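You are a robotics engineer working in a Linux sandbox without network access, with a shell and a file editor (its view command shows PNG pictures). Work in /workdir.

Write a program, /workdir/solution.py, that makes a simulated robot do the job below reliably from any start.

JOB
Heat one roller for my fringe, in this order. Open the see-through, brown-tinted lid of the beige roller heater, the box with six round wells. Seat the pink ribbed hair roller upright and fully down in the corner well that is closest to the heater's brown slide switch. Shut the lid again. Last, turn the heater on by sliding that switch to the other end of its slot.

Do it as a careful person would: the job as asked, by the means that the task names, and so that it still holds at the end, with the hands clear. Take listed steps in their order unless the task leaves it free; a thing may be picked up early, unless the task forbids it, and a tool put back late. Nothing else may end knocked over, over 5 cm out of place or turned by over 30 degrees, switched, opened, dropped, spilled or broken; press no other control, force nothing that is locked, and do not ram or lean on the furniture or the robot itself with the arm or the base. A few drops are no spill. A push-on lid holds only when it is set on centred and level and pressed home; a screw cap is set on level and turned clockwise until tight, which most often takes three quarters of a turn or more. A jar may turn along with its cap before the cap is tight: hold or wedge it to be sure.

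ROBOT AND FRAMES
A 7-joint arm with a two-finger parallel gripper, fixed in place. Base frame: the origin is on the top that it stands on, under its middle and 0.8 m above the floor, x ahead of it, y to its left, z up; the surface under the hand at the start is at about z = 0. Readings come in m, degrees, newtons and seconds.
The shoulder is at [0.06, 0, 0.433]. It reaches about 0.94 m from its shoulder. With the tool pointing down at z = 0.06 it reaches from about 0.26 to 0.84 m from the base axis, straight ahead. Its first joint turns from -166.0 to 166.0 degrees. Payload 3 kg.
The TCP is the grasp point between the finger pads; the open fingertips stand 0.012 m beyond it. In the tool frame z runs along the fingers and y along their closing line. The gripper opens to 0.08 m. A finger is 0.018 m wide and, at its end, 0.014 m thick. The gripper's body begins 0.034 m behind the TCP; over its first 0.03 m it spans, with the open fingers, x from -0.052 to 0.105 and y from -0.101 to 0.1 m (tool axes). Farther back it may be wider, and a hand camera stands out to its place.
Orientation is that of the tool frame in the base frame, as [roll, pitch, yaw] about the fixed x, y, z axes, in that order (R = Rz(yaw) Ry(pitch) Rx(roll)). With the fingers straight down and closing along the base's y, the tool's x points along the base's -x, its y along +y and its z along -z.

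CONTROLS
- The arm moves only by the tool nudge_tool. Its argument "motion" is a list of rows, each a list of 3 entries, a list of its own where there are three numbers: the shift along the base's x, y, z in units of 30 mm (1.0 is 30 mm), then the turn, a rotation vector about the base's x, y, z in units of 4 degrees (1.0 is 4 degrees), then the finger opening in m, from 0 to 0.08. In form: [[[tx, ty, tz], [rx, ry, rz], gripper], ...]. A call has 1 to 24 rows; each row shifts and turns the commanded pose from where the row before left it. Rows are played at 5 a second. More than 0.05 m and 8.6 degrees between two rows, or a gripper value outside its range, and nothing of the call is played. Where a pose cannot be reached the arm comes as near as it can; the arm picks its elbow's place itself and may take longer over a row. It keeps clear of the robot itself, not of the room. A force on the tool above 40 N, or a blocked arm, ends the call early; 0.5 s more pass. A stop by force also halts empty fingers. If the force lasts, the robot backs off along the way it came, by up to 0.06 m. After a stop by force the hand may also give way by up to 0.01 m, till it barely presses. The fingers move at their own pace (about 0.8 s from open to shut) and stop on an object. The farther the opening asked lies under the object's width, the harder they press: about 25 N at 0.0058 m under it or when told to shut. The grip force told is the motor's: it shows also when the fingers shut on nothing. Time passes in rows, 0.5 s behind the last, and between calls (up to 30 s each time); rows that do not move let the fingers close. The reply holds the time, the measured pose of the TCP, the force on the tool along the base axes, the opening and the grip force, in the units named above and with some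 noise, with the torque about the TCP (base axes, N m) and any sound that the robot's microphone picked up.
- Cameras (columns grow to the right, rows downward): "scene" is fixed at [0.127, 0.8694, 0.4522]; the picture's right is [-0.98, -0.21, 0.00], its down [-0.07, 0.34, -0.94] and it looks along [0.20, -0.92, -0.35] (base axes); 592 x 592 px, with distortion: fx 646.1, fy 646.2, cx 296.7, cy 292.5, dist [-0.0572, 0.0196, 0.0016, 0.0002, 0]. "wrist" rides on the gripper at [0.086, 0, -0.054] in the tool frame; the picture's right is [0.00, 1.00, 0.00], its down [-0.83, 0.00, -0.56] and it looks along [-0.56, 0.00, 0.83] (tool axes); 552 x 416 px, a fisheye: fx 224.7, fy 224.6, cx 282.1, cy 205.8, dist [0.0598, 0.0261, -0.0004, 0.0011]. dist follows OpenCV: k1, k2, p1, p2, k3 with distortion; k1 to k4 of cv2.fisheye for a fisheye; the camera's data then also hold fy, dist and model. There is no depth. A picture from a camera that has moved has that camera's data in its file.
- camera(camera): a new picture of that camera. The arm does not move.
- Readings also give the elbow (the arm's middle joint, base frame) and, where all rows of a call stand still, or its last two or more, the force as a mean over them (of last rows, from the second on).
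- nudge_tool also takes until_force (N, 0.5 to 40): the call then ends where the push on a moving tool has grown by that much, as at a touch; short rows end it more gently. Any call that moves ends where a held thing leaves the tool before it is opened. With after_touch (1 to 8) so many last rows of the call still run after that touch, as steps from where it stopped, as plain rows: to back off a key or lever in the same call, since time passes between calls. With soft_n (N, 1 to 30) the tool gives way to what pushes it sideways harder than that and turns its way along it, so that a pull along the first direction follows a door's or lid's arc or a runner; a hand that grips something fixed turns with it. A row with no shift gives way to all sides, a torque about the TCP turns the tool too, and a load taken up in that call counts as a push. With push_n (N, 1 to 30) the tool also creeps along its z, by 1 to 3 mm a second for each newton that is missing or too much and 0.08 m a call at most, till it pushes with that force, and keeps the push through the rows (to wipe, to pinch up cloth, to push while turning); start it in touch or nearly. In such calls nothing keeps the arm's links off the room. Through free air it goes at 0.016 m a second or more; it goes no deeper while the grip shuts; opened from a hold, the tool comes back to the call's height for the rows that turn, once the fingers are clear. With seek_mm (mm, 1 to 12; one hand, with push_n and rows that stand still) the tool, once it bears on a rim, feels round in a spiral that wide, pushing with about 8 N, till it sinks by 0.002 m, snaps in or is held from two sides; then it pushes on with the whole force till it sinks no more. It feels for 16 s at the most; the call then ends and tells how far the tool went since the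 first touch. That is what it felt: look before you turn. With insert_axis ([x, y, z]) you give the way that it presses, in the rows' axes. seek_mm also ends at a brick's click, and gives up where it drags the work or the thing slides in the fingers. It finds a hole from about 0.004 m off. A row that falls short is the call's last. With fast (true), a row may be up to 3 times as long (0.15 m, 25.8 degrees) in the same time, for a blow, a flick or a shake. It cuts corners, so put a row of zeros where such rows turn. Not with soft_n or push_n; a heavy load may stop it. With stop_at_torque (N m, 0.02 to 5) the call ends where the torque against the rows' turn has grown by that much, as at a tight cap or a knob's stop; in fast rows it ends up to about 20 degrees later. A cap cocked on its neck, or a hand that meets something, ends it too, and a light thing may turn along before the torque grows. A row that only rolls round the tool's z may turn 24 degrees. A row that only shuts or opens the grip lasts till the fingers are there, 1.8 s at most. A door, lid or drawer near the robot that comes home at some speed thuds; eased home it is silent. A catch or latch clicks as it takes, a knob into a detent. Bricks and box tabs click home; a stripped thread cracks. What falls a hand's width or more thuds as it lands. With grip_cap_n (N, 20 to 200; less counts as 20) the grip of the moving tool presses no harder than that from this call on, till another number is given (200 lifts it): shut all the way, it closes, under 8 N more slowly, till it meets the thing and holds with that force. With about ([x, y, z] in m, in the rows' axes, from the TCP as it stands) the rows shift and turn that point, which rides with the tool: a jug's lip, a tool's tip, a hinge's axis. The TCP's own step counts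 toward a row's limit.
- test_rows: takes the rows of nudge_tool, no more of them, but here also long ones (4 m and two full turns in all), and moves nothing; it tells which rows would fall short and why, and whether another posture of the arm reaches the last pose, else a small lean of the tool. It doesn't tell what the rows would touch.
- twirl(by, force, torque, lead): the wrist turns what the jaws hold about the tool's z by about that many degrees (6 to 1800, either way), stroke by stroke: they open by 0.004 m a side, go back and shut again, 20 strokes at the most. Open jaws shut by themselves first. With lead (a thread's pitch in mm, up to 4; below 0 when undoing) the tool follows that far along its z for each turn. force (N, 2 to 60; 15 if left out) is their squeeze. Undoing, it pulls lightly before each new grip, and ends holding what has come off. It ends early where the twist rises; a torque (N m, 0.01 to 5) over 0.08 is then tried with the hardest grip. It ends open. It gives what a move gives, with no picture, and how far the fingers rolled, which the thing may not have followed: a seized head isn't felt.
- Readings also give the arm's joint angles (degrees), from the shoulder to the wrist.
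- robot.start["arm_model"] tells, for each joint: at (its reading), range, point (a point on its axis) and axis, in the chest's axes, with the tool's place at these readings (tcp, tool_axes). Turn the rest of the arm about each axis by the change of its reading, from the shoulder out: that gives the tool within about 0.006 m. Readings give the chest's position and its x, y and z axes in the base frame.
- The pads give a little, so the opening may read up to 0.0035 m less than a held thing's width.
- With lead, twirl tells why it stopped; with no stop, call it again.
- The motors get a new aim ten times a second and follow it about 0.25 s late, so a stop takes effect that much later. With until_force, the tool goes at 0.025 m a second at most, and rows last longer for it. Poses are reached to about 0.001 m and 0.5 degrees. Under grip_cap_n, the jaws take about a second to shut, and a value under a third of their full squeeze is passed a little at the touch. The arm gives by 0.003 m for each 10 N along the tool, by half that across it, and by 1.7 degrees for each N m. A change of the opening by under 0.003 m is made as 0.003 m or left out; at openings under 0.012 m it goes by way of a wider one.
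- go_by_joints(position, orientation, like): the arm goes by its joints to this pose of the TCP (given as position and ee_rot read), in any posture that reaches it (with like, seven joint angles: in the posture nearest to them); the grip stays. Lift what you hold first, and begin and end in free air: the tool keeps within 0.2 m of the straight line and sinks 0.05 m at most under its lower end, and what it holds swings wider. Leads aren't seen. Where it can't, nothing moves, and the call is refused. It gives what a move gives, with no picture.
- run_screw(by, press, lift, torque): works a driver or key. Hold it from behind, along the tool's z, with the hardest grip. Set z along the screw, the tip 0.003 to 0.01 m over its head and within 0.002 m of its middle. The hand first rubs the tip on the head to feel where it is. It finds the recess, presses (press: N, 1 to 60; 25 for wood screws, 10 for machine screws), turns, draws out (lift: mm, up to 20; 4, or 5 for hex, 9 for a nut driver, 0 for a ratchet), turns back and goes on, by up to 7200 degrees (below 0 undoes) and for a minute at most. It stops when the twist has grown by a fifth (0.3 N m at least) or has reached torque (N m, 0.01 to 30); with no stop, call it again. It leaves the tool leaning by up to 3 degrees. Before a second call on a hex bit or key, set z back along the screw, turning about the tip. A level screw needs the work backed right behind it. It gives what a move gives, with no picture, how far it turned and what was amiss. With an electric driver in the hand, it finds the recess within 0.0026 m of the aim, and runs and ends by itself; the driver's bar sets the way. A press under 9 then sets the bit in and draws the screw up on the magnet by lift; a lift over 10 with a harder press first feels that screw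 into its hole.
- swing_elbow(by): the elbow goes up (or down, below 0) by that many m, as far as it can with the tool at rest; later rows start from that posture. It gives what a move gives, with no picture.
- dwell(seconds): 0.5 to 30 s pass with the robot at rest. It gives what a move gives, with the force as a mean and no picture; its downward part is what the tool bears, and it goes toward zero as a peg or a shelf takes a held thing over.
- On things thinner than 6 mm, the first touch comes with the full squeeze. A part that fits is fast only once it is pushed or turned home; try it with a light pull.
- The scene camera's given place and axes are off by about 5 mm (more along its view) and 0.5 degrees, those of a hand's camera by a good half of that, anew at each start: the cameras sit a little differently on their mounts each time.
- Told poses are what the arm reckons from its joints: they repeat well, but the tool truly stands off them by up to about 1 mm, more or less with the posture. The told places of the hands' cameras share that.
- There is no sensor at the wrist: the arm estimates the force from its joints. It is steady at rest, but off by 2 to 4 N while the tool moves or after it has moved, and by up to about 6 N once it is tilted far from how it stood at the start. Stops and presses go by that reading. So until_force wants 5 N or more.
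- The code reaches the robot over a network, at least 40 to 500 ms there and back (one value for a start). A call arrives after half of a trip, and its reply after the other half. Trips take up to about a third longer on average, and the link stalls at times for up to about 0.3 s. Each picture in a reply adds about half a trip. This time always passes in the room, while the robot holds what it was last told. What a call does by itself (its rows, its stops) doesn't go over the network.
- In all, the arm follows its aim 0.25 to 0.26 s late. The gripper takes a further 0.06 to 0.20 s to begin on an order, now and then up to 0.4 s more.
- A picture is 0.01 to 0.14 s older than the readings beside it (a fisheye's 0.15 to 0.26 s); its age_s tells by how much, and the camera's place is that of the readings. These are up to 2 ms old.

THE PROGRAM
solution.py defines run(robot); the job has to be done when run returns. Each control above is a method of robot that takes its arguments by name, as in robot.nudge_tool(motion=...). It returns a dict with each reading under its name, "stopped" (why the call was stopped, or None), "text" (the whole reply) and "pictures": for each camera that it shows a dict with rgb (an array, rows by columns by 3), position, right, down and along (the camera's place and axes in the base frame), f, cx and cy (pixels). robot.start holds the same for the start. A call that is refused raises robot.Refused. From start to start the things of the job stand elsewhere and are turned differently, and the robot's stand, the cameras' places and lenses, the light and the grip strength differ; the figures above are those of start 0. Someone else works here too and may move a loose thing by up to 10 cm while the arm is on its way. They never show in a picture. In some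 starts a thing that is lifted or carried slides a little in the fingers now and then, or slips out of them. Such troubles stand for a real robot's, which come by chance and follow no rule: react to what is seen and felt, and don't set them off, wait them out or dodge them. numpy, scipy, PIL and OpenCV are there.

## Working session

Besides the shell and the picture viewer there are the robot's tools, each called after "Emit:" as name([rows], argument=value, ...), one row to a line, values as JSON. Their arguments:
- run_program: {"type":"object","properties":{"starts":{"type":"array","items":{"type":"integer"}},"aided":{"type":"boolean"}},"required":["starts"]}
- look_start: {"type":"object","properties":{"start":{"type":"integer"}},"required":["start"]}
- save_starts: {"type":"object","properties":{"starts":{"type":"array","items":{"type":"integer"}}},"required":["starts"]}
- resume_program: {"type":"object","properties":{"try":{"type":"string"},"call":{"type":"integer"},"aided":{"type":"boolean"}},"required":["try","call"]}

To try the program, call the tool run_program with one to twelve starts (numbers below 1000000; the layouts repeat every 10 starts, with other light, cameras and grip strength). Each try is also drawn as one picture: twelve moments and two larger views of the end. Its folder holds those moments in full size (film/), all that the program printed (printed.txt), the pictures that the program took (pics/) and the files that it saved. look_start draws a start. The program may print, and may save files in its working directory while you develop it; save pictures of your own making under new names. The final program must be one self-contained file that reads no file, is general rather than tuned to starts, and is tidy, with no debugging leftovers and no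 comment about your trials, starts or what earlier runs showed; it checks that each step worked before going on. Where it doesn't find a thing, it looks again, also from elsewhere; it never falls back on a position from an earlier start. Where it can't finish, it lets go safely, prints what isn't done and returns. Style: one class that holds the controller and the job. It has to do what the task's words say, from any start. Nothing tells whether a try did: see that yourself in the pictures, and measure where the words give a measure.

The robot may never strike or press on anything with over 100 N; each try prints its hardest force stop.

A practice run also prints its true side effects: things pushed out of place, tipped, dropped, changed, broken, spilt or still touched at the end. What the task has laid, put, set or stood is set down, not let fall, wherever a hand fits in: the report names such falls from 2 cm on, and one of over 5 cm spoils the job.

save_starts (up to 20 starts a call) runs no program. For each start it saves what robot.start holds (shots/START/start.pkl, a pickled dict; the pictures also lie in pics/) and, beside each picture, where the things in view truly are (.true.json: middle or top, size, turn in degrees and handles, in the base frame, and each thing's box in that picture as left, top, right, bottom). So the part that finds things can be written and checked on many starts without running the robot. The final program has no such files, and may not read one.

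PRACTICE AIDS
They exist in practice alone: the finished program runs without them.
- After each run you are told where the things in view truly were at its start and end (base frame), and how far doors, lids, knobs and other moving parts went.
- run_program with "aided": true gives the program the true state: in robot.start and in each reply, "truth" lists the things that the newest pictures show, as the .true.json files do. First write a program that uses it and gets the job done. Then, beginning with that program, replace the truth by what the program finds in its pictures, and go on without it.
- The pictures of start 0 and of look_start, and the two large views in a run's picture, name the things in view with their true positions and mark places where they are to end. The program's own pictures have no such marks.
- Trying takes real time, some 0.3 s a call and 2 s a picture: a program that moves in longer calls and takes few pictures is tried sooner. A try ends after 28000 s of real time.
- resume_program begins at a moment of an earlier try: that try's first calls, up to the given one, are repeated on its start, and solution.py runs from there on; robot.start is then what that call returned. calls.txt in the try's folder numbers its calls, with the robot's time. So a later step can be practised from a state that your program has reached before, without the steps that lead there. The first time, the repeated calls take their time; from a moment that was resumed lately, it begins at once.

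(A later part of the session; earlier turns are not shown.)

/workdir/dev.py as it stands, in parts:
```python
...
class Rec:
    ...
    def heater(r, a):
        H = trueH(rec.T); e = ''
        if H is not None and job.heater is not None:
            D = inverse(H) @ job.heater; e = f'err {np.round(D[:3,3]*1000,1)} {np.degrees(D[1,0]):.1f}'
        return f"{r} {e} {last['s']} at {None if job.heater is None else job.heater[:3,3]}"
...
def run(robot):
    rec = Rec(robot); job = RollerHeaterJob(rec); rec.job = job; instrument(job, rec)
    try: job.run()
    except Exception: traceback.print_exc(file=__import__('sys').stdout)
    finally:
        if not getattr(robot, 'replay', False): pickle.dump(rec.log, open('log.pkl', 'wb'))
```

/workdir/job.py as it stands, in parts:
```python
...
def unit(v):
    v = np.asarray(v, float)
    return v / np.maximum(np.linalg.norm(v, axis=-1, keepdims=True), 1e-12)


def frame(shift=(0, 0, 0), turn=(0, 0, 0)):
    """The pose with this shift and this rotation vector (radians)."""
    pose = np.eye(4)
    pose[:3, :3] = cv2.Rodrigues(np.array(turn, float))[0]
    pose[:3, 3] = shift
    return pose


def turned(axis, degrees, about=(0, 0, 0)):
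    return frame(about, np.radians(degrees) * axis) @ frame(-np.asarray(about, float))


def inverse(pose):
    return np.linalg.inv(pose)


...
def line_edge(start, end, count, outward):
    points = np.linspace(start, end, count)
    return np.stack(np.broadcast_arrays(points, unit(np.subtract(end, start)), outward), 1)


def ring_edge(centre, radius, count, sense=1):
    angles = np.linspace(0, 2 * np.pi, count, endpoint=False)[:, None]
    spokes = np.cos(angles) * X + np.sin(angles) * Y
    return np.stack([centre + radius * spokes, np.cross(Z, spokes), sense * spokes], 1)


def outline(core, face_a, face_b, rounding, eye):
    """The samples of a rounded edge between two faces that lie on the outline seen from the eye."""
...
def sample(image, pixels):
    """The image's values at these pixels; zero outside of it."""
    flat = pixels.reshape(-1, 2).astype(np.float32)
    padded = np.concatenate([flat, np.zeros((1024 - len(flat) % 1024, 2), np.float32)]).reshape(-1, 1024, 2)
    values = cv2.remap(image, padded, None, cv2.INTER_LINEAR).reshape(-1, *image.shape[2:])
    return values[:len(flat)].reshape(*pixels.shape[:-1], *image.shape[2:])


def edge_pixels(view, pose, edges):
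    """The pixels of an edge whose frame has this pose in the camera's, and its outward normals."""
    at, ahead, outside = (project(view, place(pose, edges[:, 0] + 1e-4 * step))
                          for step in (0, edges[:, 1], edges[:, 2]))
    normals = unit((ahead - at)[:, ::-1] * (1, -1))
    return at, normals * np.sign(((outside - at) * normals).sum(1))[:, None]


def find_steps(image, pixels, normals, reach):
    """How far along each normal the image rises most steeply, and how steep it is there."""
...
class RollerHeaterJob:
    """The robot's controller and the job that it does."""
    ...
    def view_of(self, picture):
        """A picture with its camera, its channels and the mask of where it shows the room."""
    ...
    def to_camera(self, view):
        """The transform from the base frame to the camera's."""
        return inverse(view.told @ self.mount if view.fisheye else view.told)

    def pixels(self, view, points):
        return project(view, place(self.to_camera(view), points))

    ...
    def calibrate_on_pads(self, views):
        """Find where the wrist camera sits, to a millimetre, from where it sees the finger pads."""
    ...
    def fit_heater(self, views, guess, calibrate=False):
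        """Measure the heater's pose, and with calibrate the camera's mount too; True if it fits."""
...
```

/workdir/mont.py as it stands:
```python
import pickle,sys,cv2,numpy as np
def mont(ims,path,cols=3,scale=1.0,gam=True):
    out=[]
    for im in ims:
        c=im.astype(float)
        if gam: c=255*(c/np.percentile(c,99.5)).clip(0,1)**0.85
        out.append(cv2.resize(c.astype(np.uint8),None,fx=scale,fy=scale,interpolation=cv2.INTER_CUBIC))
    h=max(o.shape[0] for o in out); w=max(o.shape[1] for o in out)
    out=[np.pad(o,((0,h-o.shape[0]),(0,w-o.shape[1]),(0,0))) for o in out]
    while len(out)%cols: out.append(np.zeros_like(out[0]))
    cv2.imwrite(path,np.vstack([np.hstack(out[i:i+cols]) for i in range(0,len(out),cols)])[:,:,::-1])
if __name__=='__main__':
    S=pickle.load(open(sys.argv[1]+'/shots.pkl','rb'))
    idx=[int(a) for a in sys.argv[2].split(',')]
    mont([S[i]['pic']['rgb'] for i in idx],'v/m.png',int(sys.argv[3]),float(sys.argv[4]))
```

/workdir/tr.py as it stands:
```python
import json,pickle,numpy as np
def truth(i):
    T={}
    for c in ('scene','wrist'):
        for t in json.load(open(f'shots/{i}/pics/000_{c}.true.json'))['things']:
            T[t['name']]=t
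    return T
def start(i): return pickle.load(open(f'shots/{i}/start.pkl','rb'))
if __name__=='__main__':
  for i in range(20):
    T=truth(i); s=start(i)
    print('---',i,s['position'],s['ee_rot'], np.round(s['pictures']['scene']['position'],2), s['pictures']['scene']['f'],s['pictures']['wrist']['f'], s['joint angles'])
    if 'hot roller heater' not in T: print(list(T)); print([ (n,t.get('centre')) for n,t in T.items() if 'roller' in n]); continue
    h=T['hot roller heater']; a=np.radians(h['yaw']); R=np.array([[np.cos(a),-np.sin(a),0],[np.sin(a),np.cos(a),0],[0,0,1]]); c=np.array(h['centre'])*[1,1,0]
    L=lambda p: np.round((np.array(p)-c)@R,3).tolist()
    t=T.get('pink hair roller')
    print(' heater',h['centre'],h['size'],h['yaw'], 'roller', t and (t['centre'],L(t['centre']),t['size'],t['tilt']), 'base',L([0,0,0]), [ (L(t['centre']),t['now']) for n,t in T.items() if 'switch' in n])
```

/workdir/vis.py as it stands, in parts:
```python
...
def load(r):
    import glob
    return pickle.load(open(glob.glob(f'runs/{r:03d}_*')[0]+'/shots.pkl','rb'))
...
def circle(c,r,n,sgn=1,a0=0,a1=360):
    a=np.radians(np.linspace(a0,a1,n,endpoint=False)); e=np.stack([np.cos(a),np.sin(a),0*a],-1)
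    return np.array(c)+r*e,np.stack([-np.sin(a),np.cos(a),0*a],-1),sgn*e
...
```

```bash
cd /workdir && cut -c1-200 runs/006_start1/printed.txt | sed -n 20,75p; ls runs/006_start1; cat > pv.py <<'E'
import pickle,sys
from mont import mont
L=pickle.load(open(sys.argv[1]+'/log.pkl','rb'))
if len(sys.argv)<3: print([i for i,l in enumerate(L) if l[0]=='camera']); sys.exit()
idx=[int(a) for a in sys.argv[2].split(',')]
mont([list(L[i][2]['pictures'].values())[-1]['rgb'] for i in idx],'v/m.png',int(sys.argv[3]),float(sys.argv[4]))
E
python pv.py runs/006_start1
```

```text
  #12 21s [ 0.0008 -0.0344  0.1491] F [0. 0. 1.] w 0.0621 0 q [ 66  16 -25 154  31  13  57] -0.0 0.0   
  #13 23s [-0.0005 -0.0346  0.1273] F [ 1. -0.  2.] w 0.0621 0 q [ 61  21 -18 152  40  10  49] -0.0 0.0 {'until_force': 8}  
  #14 24s [ 0.0003 -0.0347  0.1271] F [ 0. -1.  2.] w 0.0621 0 q [ 62  21 -20 152  39  10  51] -0.0 0.0   
  #15 26s [-0.0004 -0.035   0.1269] F [-3. -0.  3.] w 0.0398 22 q [ 62  21 -19 152  39  10  50] -0.0 0.0 {'grip_cap_n': 25}  
  #16 27s [-0.0005 -0.0291  0.1377] F [-0. -3. -2.] w 0.0399 23 q [ 63  19 -22 153  36  12  51] 4.9 0.0   
  #17 29s [-0.0003 -0.0137  0.1583] F [-0. -2. -1.] w 0.0399 23 q [ 67  15 -29 154  30  15  55] 15.0 0.0   
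  #18 31s [0.0004 0.0157 0.183 ] F [-0. -1. -5.] w 0.0399 23 q [ 68  11 -37 154  21  18  57] 30.1 0.0   
  #19 33s [-0.0002  0.0502  0.1999] F [ 2. -1. -4.] w 0.0399 23 q [ 74  10 -48 154   5  18  67] 45.1 0.0   
  #20 35s [-0.0001  0.0877  0.2074] F [-1. -2.  1.] w 0.0399 23 q [ 78  12 -56 153  -4  16  73] 59.9 0.0   
  #21 37s [-0.0003  0.1246  0.2047] F [ 1. -3. -0.] w 0.0399 22 q [ 78  18 -58 152  -6  11  73] 74.7 0.0   
  #22 38s [-0.0001  0.1491  0.1983] F [ 4. -0.  3.] w 0.0399 22 q [ 83  29 -62 151  -8   5  78] 84.9 -0.0   
  #23 40s [0.0001 0.1684 0.1891] F [2. 0. 5.] w 0.0399 23 q [ 86  40 -63 151  -6  -1  83] 93.8 0.0   
  #24 41s [0.0002 0.18   0.1833] F [ 3.  0. 10.] w 0.04 23 q [ 86  47 -63 150  -4  -4  85] 98.8 0.0 {'until_force': 15}  
  #25 43s [-0.0001  0.1804  0.1836] F [0. 1. 4.] w 0.0618 0 q [ 87  47 -63 150  -4  -4  85] 99.7 0.0 {'grip_cap_n': 25}  
  #26 45s [0.0008 0.1654 0.2184] F [2. 2. 0.] w 0.0619 0 q [ 96  44 -71 153  -4   1  84] 100.0 0.0   
  #27 46s [-0.0003  0.1649  0.2205] F [1. 2. 1.] w 0.0619 0 q [ 97  44 -71 152  -3   2  84] 100.0 0.0   
measure_lid [0.7s] (np.float64(101.8396225022657), 100.0, [[64, 95]])
  #29 49s [ 0.001  -0.0298  0.1897] F [1. 2. 2.] w 0.0619 0 q [ 87   9 -48 156  24  18  61] 100.0 0.0   
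fit_heater [0.0s] True err [ 0.1 -1.2  0.2] -0.1 [[38, 40], [179, 192]] at [0.4132 0.1938 0.0002]
  #31 51s [ 0.0006 -0.0338  0.1899] F [1. 1. 2.] w 0.08 0 q [ 87   9 -49 156  24  19  61] 100.0 0.0 {'grip_cap_n': 25}  
  #32 54s [ 0.0004 -0.0339  0.1897] F [ 2. -1. -0.] w 0.08 0 q [ 38   6  -4 157   3  17  76] 100.0 0.0 {'like': array([ 38.,   6.,  -4., 157.,   3.,  17.,  76.])}  
  #33 55s [ 0.0004 -0.034   0.1896] F [ 1. -0.  0.] w 0.08 0 q [ 32   6   2 157   1  17  78] 100.0 0.0 {'like': array([ 32.,   6.,   1., 157.,   1.,  17.,  78.])}  
limber [0.3s] 
  #34 56s [-0.0198 -0.1403  0.2702] F [ 1.  0. -0.] w 0.08 0 q [ 39  -7  10 154   3  32  92] 100.0 0.0   
best_roller [0.0s] 1.0
best_roller [0.0s] 0.72
fit_roller [0.0s] c [0.3728 0.3689 0.0284] ax [-0.001  0.002  1.   ] errH [-1.2 -1.5 -6.6] tilt 0 [[40, 40]]
limber [0.0s] 
  #36 59s [-0.0947 -0.1521  0.2699] F [ 2.  0. -0.] w 0.08 0 q [ 40   4  10 140  -2  35  66] 100.0 0.0   
  #39 61s [-0.0555 -0.2218  0.27  ] F [0. 1. 0.] w 0.08 0 q [ 44   0  15 146  -1  34  75] 100.0 0.0   
  #41 63s [-0.1351 -0.0831  0.2695] F [ 1. -1.  0.] w 0.08 0 q [ 34  10   7 132  -2  38  58] 100.0 0.0   
  #43 65s [-0.1636 -0.193   0.2702] F [ 1.  1. -0.] w 0.08 0 q [ 42  15  11 126  -4  40  71] 100.0 0.0   
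  #45 67s [-0.0955 -0.1517  0.27  ] F [-1. -0. -0.] w 0.08 0 q [ 39   4  11 140  -1  35  65] 100.0 0.0   
  #47 69s [-0.095  -0.1526  0.1596] F [ 2. -1.  1.] w 0.08 0 q [ 41  21   8 140  -8  20  70] 100.0 0.0   
best_roller [0.0s] 1.0
best_roller [0.0s] 0.71
fit_roller [0.0s] c [0.3712 0.3676 0.0315] ax [-0.  0.  1.] errH [ 0.8 -1.7 -3.5] tilt 0 [[40, 40]]
  #49 70s [-0.0934 -0.1535  0.1003] F [ 0. -1.  1.] w 0.08 0 q [ 43  30   5 137 -11  13  73] 100.0 0.0   
best_roller [0.0s] 0.98
best_roller [0.0s] 0.81
fit_roller [0.0s] c [0.3712 0.3674 0.0324] ax [0. 0. 1.] errH [ 1.  -1.5 -2.6] tilt 0 [[38, 40]]
  #51 72s [-0.0928 -0.1524  0.1002] F [ 1. -1.  0.] w 0.08 0 q [ 43  30   5 137 -11  13  73] 100.0 0.0   
  #52 75s [-0.0926 -0.1522  0.0488] F [ 1. -1.  3.] w 0.08 0 q [ 45  39   2 134 -12   8  73] 100.0 0.0 {'until_force': 8}  
  #53 76s [-0.0927 -0.1534  0.0499] F [ 0. -1.  2.] w 0.08 0 q [ 45  39   2 134 -12   8  73] 100.0 0.0   
  #54 77s [-0.0926 -0.1521  0.0498] F [ 0. -1.  0.] w 0.08 0 q [ 45  39   2 134 -11   8  74] 100.0 0.0   
  #55 79s [-0.0931 -0.1521  0.0497] F [ 1. -1.  0.] w 0.0329 32 q [ 45  39   2 134 -11   8  74] 100.0 0.0 {'grip_cap_n': 35}  
best_roller [0.3s] 1.0
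fit_roller [0.0s] c [0.3844 0.3641 0.0287] ax [ 0.507 -0.144  0.85 ] errH [-6.  10.1 -6.3] tilt 0 [[26, 38]]
roller_in_hand [0.3s] c [-0.0134  0.0004  0.0212] ax [-0.527 -0.006 -0.85 ]
  #57 82s [-0.0925 -0.152   0.1351] F [ 0.  0. -1.] w 0.0329 32 q [ 42  24   6 139  -9  17  71] 100.0 0.0   
best_roller [0.3s] 1.0
fit_roller [0.0s] c [0.3773 0.3651 0.1163] ax [ 0.53  -0.142  0.836] errH [-3.1  4.4 -3.7] tilt 0 [[22, 38]]
roller_in_hand [0.3s] c [-0.0064  0.0001  0.019 ] ax [-0.549  0.002 -0.836]
  #59 85s [ 0.0562 -0.1587  0.1318] F [1. 2. 2.] w 0.0329 31 q [133  34 -56 159   3  18 118] 100.0 0.0  {'out of reach, approached as far as the arm can': "row 8 (row 8: the arm would meet the robot's
  #60 87s [ 0.0618 -0.0281  0.131 ] F [ 2. -1.  0.] w 0.0329 32 q [116  41 -53 164  22   3  91] 100.0 0.0   
best_roller [0.2s] 1.0
calls.txt
film
film.png
pics
printed.txt
solution.pyTraceback (most recent call last):
  File "/workdir/pv.py", line 3, in <module>
    L=pickle.load(open(sys.argv[1]+'/log.pkl','rb'))
                  ~~~~^^^^^^^^^^^^^^^^^^^^^^^^^^^^^
FileNotFoundError: [Errno 2] No such file or directory: 'runs/006_start1/log.pkl'
```

```bash
cd /workdir && sed -i "s/if not getattr(robot, 'replay', False):/if 'replay' not in vars(robot):/" dev.py && ls runs/006_start1/pics | head -50; cat runs/006_start1/pics/$(ls runs/006_start1/pics | grep json | tail -1); cat > pv.py <<'E'
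import sys,glob,cv2
from mont import mont
F=sorted(glob.glob(sys.argv[1]+'/pics/*.png'))
if len(sys.argv)<3: print(list(enumerate(f.split('/')[-1] for f in F))); sys.exit()
idx=[int(a) for a in sys.argv[2].split(',')]
mont([cv2.imread(F[i])[:,:,::-1] for i in idx],'v/m.png',int(sys.argv[3]),float(sys.argv[4]))
E
python pv.py runs/006_start1 -5,-4,-3,-2,-1,6 2 1.4
```

```text
000_scene.json
000_scene.png
000_wrist.json
000_wrist.png
002_wrist.json
002_wrist.png
005_wrist.json
005_wrist.png
007_wrist.json
007_wrist.png
013_wrist.json
013_wrist.png
035_wrist.json
035_wrist.png
037_wrist.json
037_wrist.png
044_wrist.json
044_wrist.png
046_wrist.json
046_wrist.png
047_scene.json
047_scene.png
049_wrist.json
049_wrist.png
051_wrist.json
051_wrist.png
054_wrist.json
054_wrist.png
056_wrist.json
056_wrist.png
058_wrist.json
058_wrist.png
061_wrist.json
061_wrist.png
068_wrist.json
068_wrist.png
071_wrist.json
071_wrist.png
075_wrist.json
075_wrist.png
079_wrist.json
079_wrist.png
{"position": [0.277, 0.2443, 0.1089], "right": [0.7139, 0.7002, -0.0072], "down": [0.2851, -0.2812, 0.9163], "along": [0.6396, -0.6562, -0.4003], "f": 224.7, "cx": 282.1, "cy": 205.8, "fy": 224.6, "dist": [0.0598, 0.0261, -0.0004, 0.0011], "model": "fisheye", "age_s": 0.247}
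```

View /workdir/v/m.png

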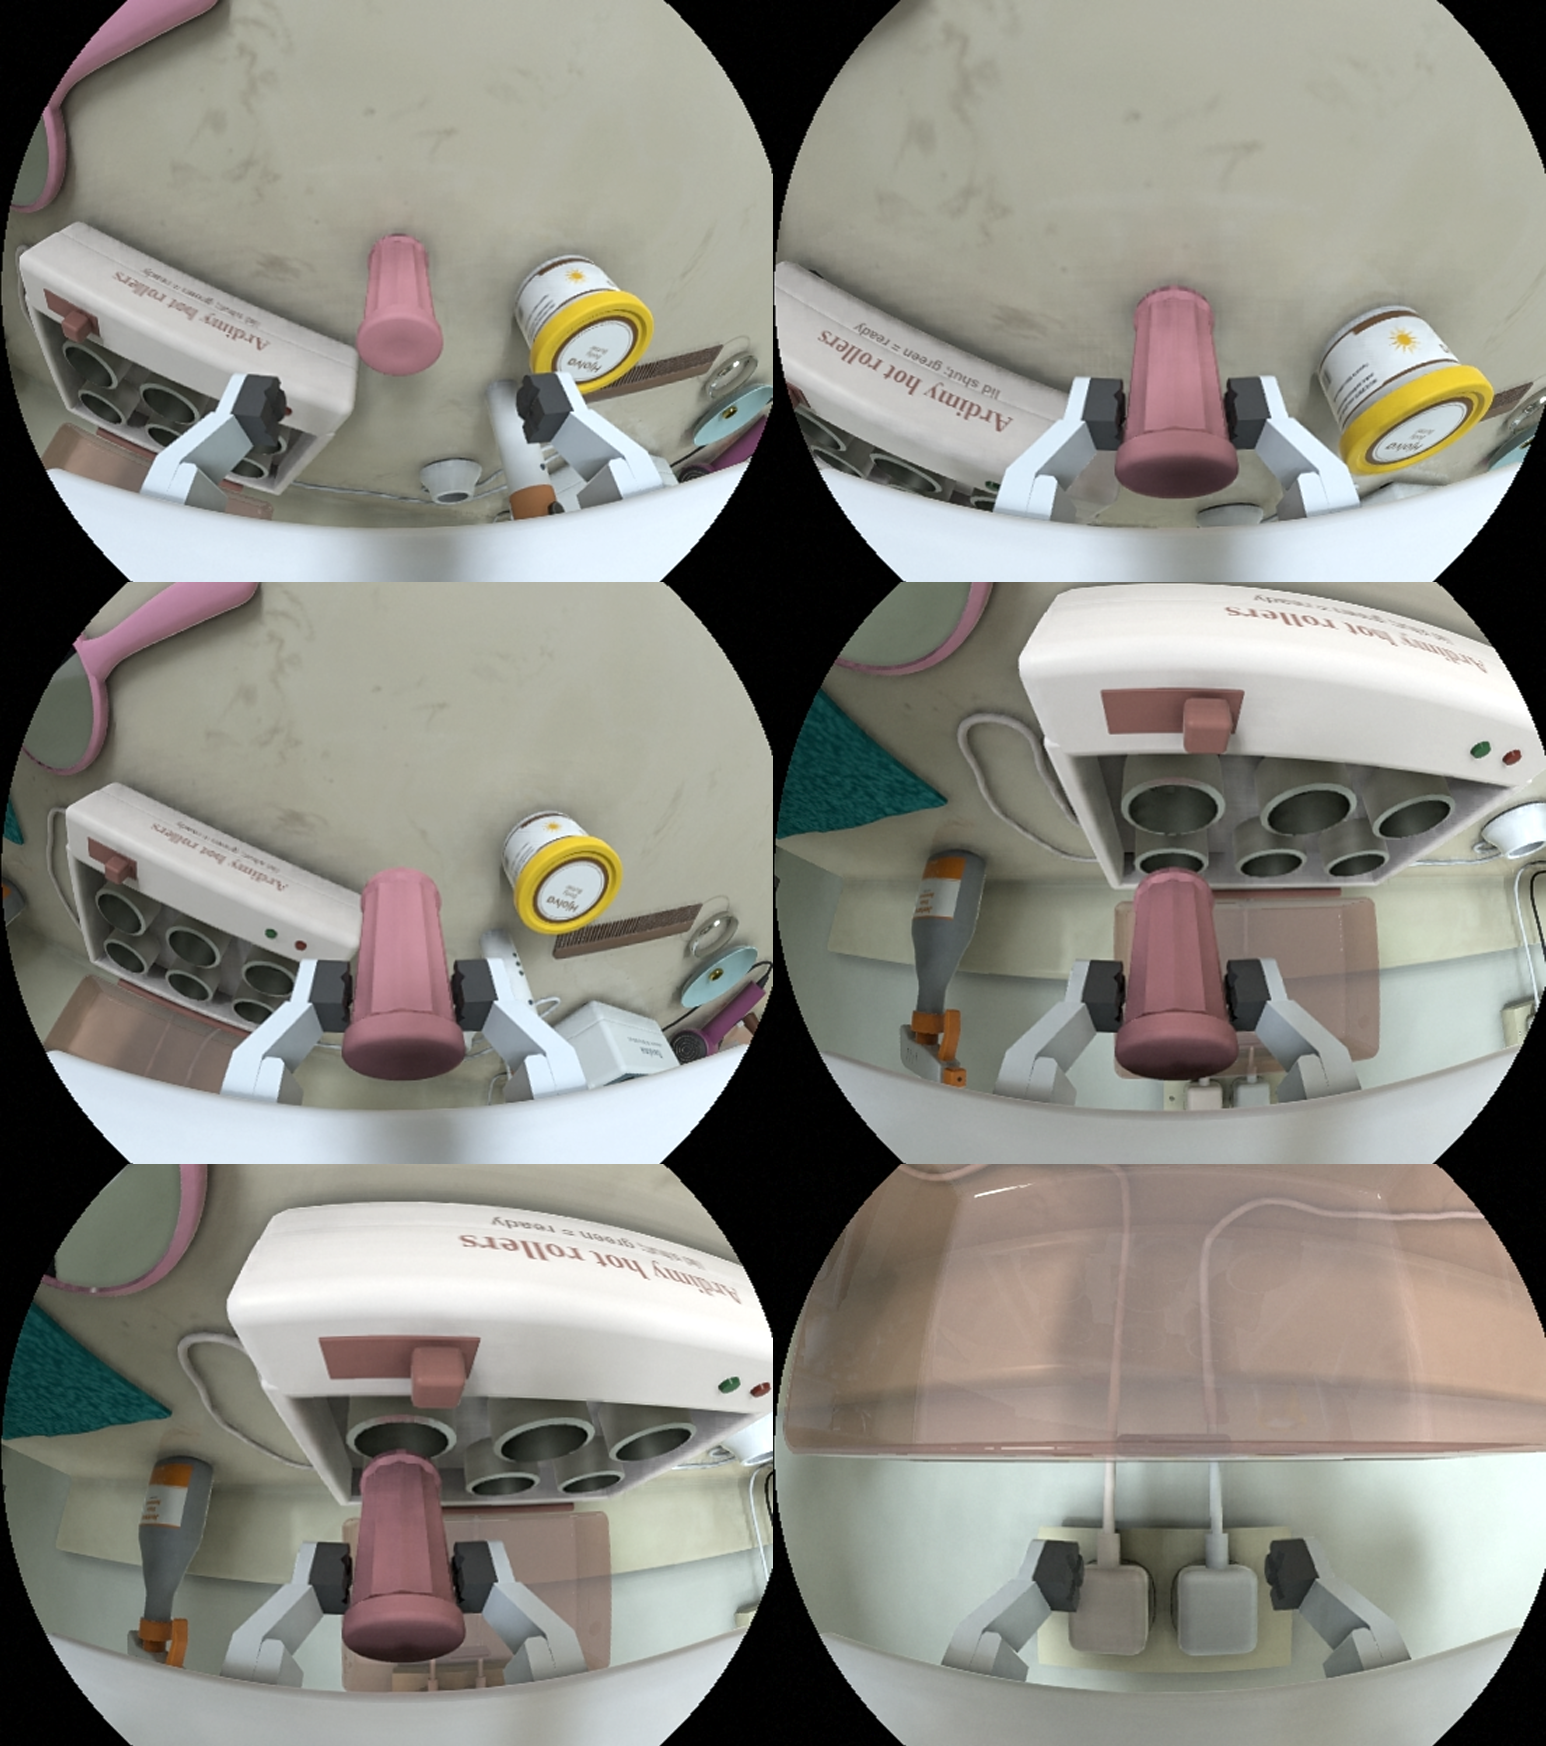

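```bash
cd /workdir && python - <<'E'
import cv2,numpy as np,json
from tr import *
from mont import mont
ims=[]
for i in range(20):
    t=[t for t in json.load(open(f'shots/{i}/pics/000_scene.true.json'))['things'] if t['name']=='pink hair roller']
    if not t: continue
    l,u,r,b=t[0]['box']; cx,cy=(l+r)//2,(u+b)//2
    im=start(i)['pictures']['scene']['rgb']; im=np.pad(im,((60,60),(60,60),(0,0)))
    if b-u>62: ims.append(im[cy+5:cy+115,cx+25:cx+95])
print(len(ims)); mont(ims[:8],'v/m.png',4,5)
A=[cv2.imread(f'runs/006_start1/pics/{n}_wrist.png')[:,:,::-1] for n in ('061','068','071')]
mont([A[0][150:290,235:335],A[1][195:365,220:345],A[2][195:365,220:345]],'v/m2.png',3,4.3)
E
```

```text
13
```

View /workdir/v/m.png

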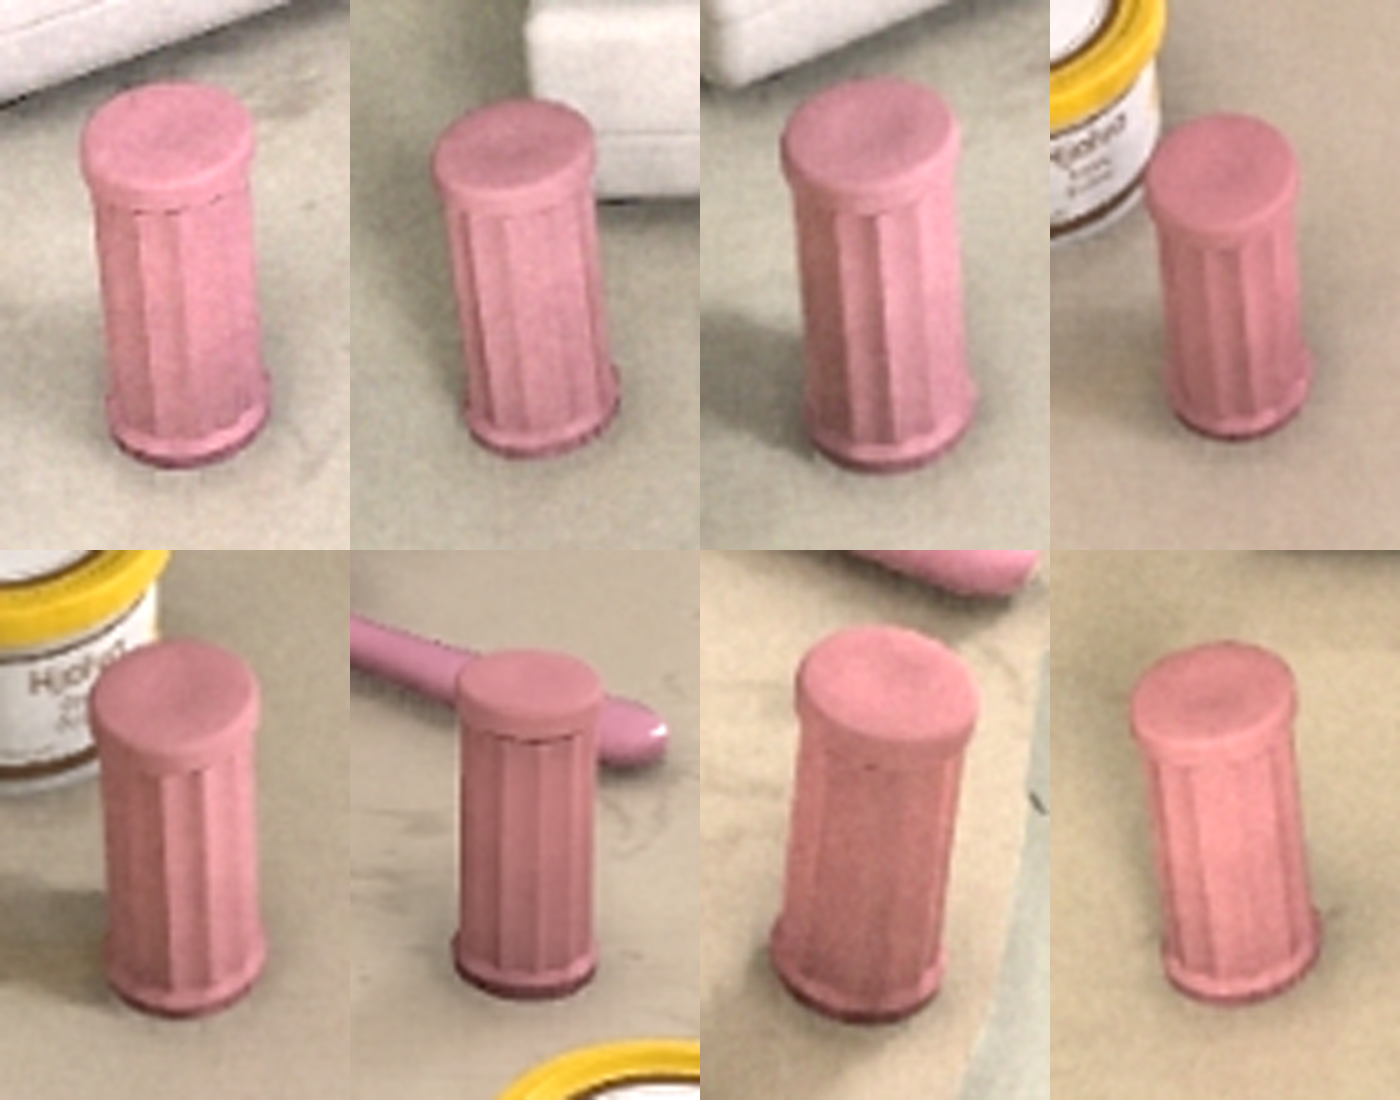

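View /workdir/v/m2.png

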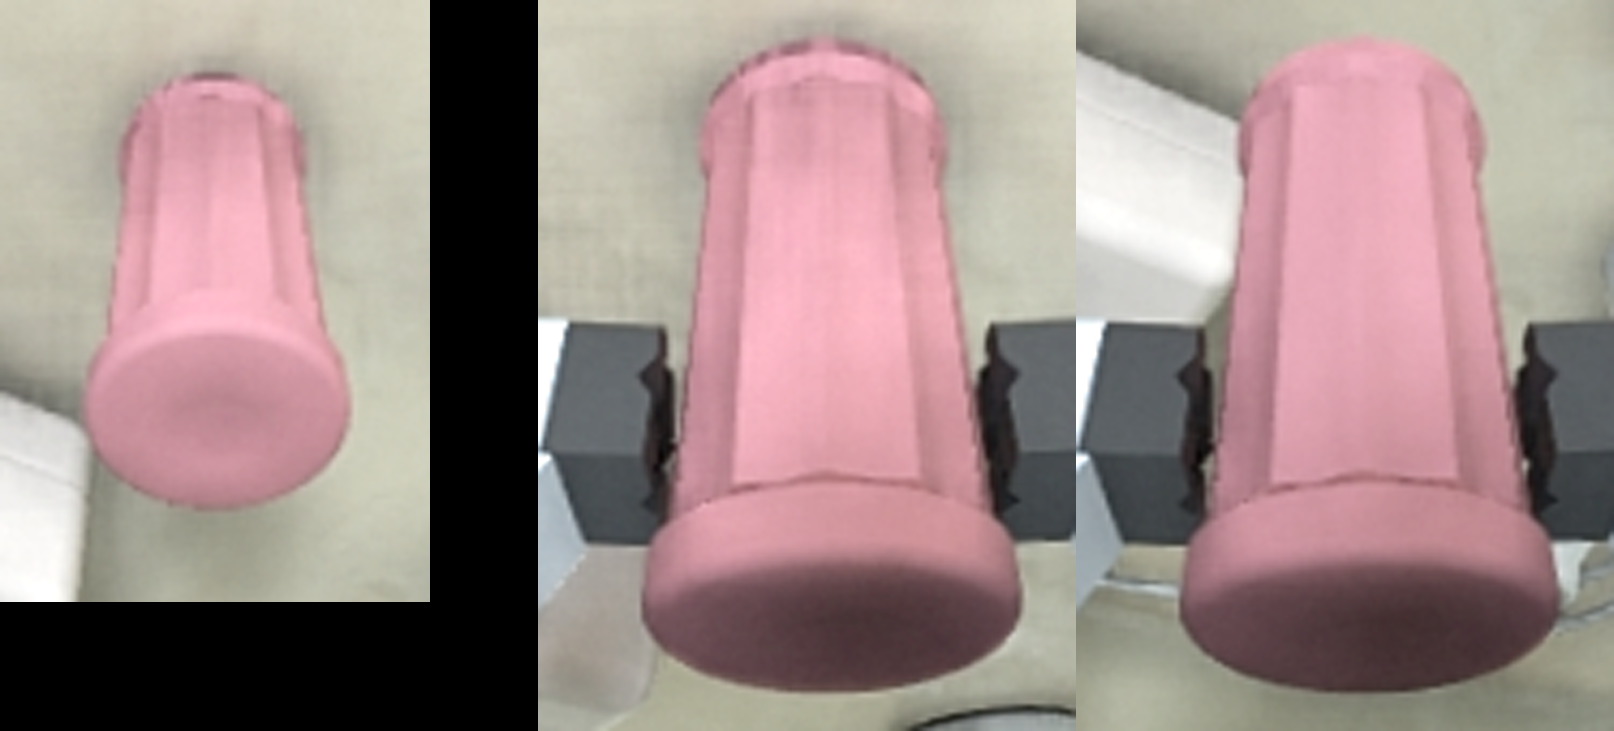

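```bash
cd /workdir && grep -E "^survey|^calib" runs/006_start1/printed.txt; cat > ld.py <<'E'
import json,cv2,numpy as np
from job import *
from tr import start,truth
np.set_printoptions(precision=4,suppress=True,linewidth=200)
def pic(run,n):
    d=json.load(open(f'{run}/pics/{n}.json')); d['rgb']=cv2.imread(f'{run}/pics/{n}.png')[:,:,::-1].copy(); return d
def mk(i):
    j=RollerHeaterJob(SimpleNamespace(start=start(i))); j.state=dict(j.state); return j
def vw(j,run,n,w=0.08):
    j.state['gripper_width']=w; v=j.view_of(pic(run,n)); v.rgb=pic(run,n)['rgb']; return v
def overlay(v,px,scale=5,pad=12,col=(0,255,0)):
    l,u=np.int32(px.min(0)-pad).clip(0); r,b=np.int32(px.max(0)+pad)
    im=v.rgb[u:b,l:r].astype(float); im=np.uint8(255*(im/np.percentile(im,99.5)).clip(0,1)); im=cv2.resize(im,None,fx=scale,fy=scale,interpolation=cv2.INTER_CUBIC)
    for p in px: cv2.circle(im,tuple(np.int32((p-(l,u)+0.5)*scale)),1,col,-1)
    return im
E
cat > t1.py <<'E'
from ld import *
from mont import mont
R='runs/006_start1'; j=mk(1)
j.calibrate_on_pads([vw(j,R,'000_wrist')])
S=[vw(j,R,f'{n:03d}_wrist') for n in (2,5,7)]
H=frame((0.4117,0.1963,0))@turned(Z,-135)
print(j.fit_heater(S,H,True), j.heater[:3,3], j.mount[:3,3])
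V=[vw(j,R,f'{n:03d}_wrist') for n in (44,46,49,51,54,56,58,61)]+[vw(j,R,'068_wrist',0.033)]
def shape(p):
    def f(eye):
        E=[]
        for end,z,r,q in ((1,p[0],p[1],p[2]),(-1,0,p[3],p[4])):
            core=ring_edge((z-end*q)*Z,r-q,60); E.append(outline(core,core[:,2],end*Z,q,eye))
        e=np.arctan2(eye[1],eye[0]); d=np.hypot(*eye[:2])
        for s in (-1,1):
            a=e+s*np.arccos(p[5]/d); o=np.array([np.cos(a),np.sin(a),0]); E.append(line_edge(p[5]*o+0.012*Z,p[5]*o+0.04*Z,8,o))
        return np.concatenate(E)
    return f
p0=np.array([0.067,0.0165,0.0015,0.016,0.001,0.015]); c0=np.array([0.3715,0.367,0])
for it,reach in enumerate((5,3,2,1.5,1.5)):
    T=[]
    for v in V:
        pose=j.to_camera(v)@frame(c0); eye=inverse(pose)[:3,3]; e=shape(p0)(eye); px,n=edge_pixels(v,pose,e)
        off,st=find_steps(v.not_pink if it<2 else v.colour,px,n,reach); ok=(sample(v.clear,px)>.99)&(st>0.02)
        T.append((e,px+off[:,None]*n,n,ok,eye))
    def pts(p,e,eye):
        # move samples analytically
        out=[]; P=e[:,0].copy(); o=e[:,2]; ns=len(e)-16
        top=(P[:,2]>0.05)&(np.arange(len(e))<ns); bot=(P[:,2]<0.01)&(np.arange(len(e))<ns); side=np.arange(len(e))>=ns
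        sp=unit(P*(1,1,0)); d=p-p0
        P[top]+=d[0]*Z+d[1]*sp[top]+d[2]*(o[top]-Z-sp[top]); P[bot]+=d[3]*sp[bot]+d[4]*(o[bot]+Z-sp[bot]); P[side]+=d[5]*sp[side]
        return P
    def res(x,split=False):
        r=[]
        for k,(v,(e,f,n,ok,eye)) in enumerate(zip(V,T)):
            c=c0+(x[6],x[7],0)+np.array([*x[8+2*k:10+2*k],0])
            r.append(((j.pixels(v,pts(p0+x[:6],e,eye)+c)-f)*n).sum(1)[ok])
        return r if split else np.concatenate(r+[x[8:]/0.0003,x[[2,4]]/0.001])
    x=least_squares(res,np.zeros(8+2*len(V)),loss='soft_l1',f_scale=0.4,x_scale=0.001).x
    print(reach,(p0+x[:6])*1000,c0[:2]+x[6:8],[round(float(np.median(np.abs(r))),2) for r in res(x,True)]); p0=p0+x[:6]; c0=c0+(x[6],x[7],0)
print(x[8:]*1000)
ims=[]
for k,v in enumerate(V):
    c=c0+(*x[8+2*k:10+2*k],0); pose=j.to_camera(v)@frame(c); px,_=edge_pixels(v,pose,shape(p0)(inverse(pose)[:3,3])); ims.append(overlay(v,px,4))
mont(ims[-4:],'v/m.png',4,1,False)
E
python t1.py
```

```text
calibrate_on_pads [1.5s] [-0.0025 -0.001   0.004 ]
calibrate_on_pads [2.2s] [-0.0025 -0.001   0.004 ]
survey [5.1s] (array([-0.0022, -0.0009,  0.005 ]), array([-0.0012,  0.0011,  0.0053]))
True [ 0.4109  0.1967 -0.0003] [-0.0022 -0.0009  0.005 ]
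5 [65.8927 16.1201  1.1675 15.9234 -1.7274 14.9615] [0.371  0.3678] [0.11, 0.17, 0.13, 0.1, 0.19, 0.13, 0.1, 0.19, 0.17]
3 [65.8255 16.1477  1.0309 15.8894 -1.9391 14.9764] [0.371  0.3678] [0.08, 0.2, 0.11, 0.1, 0.19, 0.11, 0.11, 0.17, 0.12]
2 [66.3805 16.2296  1.2827 15.6848 -1.4932 14.7234] [0.3706 0.3679] [0.19, 0.2, 0.13, 0.22, 0.11, 0.19, 0.15, 0.14, 0.07]
1.5 [66.4162 16.2339  1.3415 15.6975 -1.3551 14.7071] [0.3706 0.3679] [0.18, 0.18, 0.12, 0.22, 0.12, 0.2, 0.16, 0.15, 0.09]
1.5 [66.4281 16.2414  1.3526 15.7095 -1.2582 14.7056] [0.3706 0.3679] [0.19, 0.19, 0.13, 0.22, 0.12, 0.19, 0.14, 0.16, 0.09]
[ 0.2482  0.8768  0.6996  0.6609 -0.6663 -0.0842  0.2748  0.067  -0.0549  0.3849 -0.1169 -0.3033 -0.1144 -0.0064  0.1169 -0.2966 -0.1218 -0.3096]/workdir/t1.py:16: RuntimeWarning: invalid value encountered in arccos
  a=e+s*np.arccos(p[5]/d); o=np.array([np.cos(a),np.sin(a),0]); E.append(line_edge(p[5]*o+0.012*Z,p[5]*o+0.04*Z,8,o))
/workdir/ld.py:12: RuntimeWarning: invalid value encountered in cast
  l,u=np.int32(px.min(0)-pad).clip(0); r,b=np.int32(px.max(0)+pad)
Traceback (most recent call last):
  File "/workdir/t1.py", line 44, in <module>
    c=c0+(*x[8+2*k:10+2*k],0); pose=j.to_camera(v)@frame(c); px,_=edge_pixels(v,pose,shape(p0)(inverse(pose)[:3,3])); ims.append(overlay(v,px,4))
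                                                                                                                                 ~~~~~~~^^^^^^^^
  File "/workdir/ld.py", line 13, in overlay
    im=v.rgb[u:b,l:r].astype(float); im=np.uint8(255*(im/np.percentile(im,99.5)).clip(0,1)); im=cv2.resize(im,None,fx=scale,fy=scale,interpolation=cv2.INTER_CUBIC)
                                                         ~~~~~~~~~~~~~^^^^^^^^^
IndexError: index -1 is out of bounds for axis 0 with size 0
```

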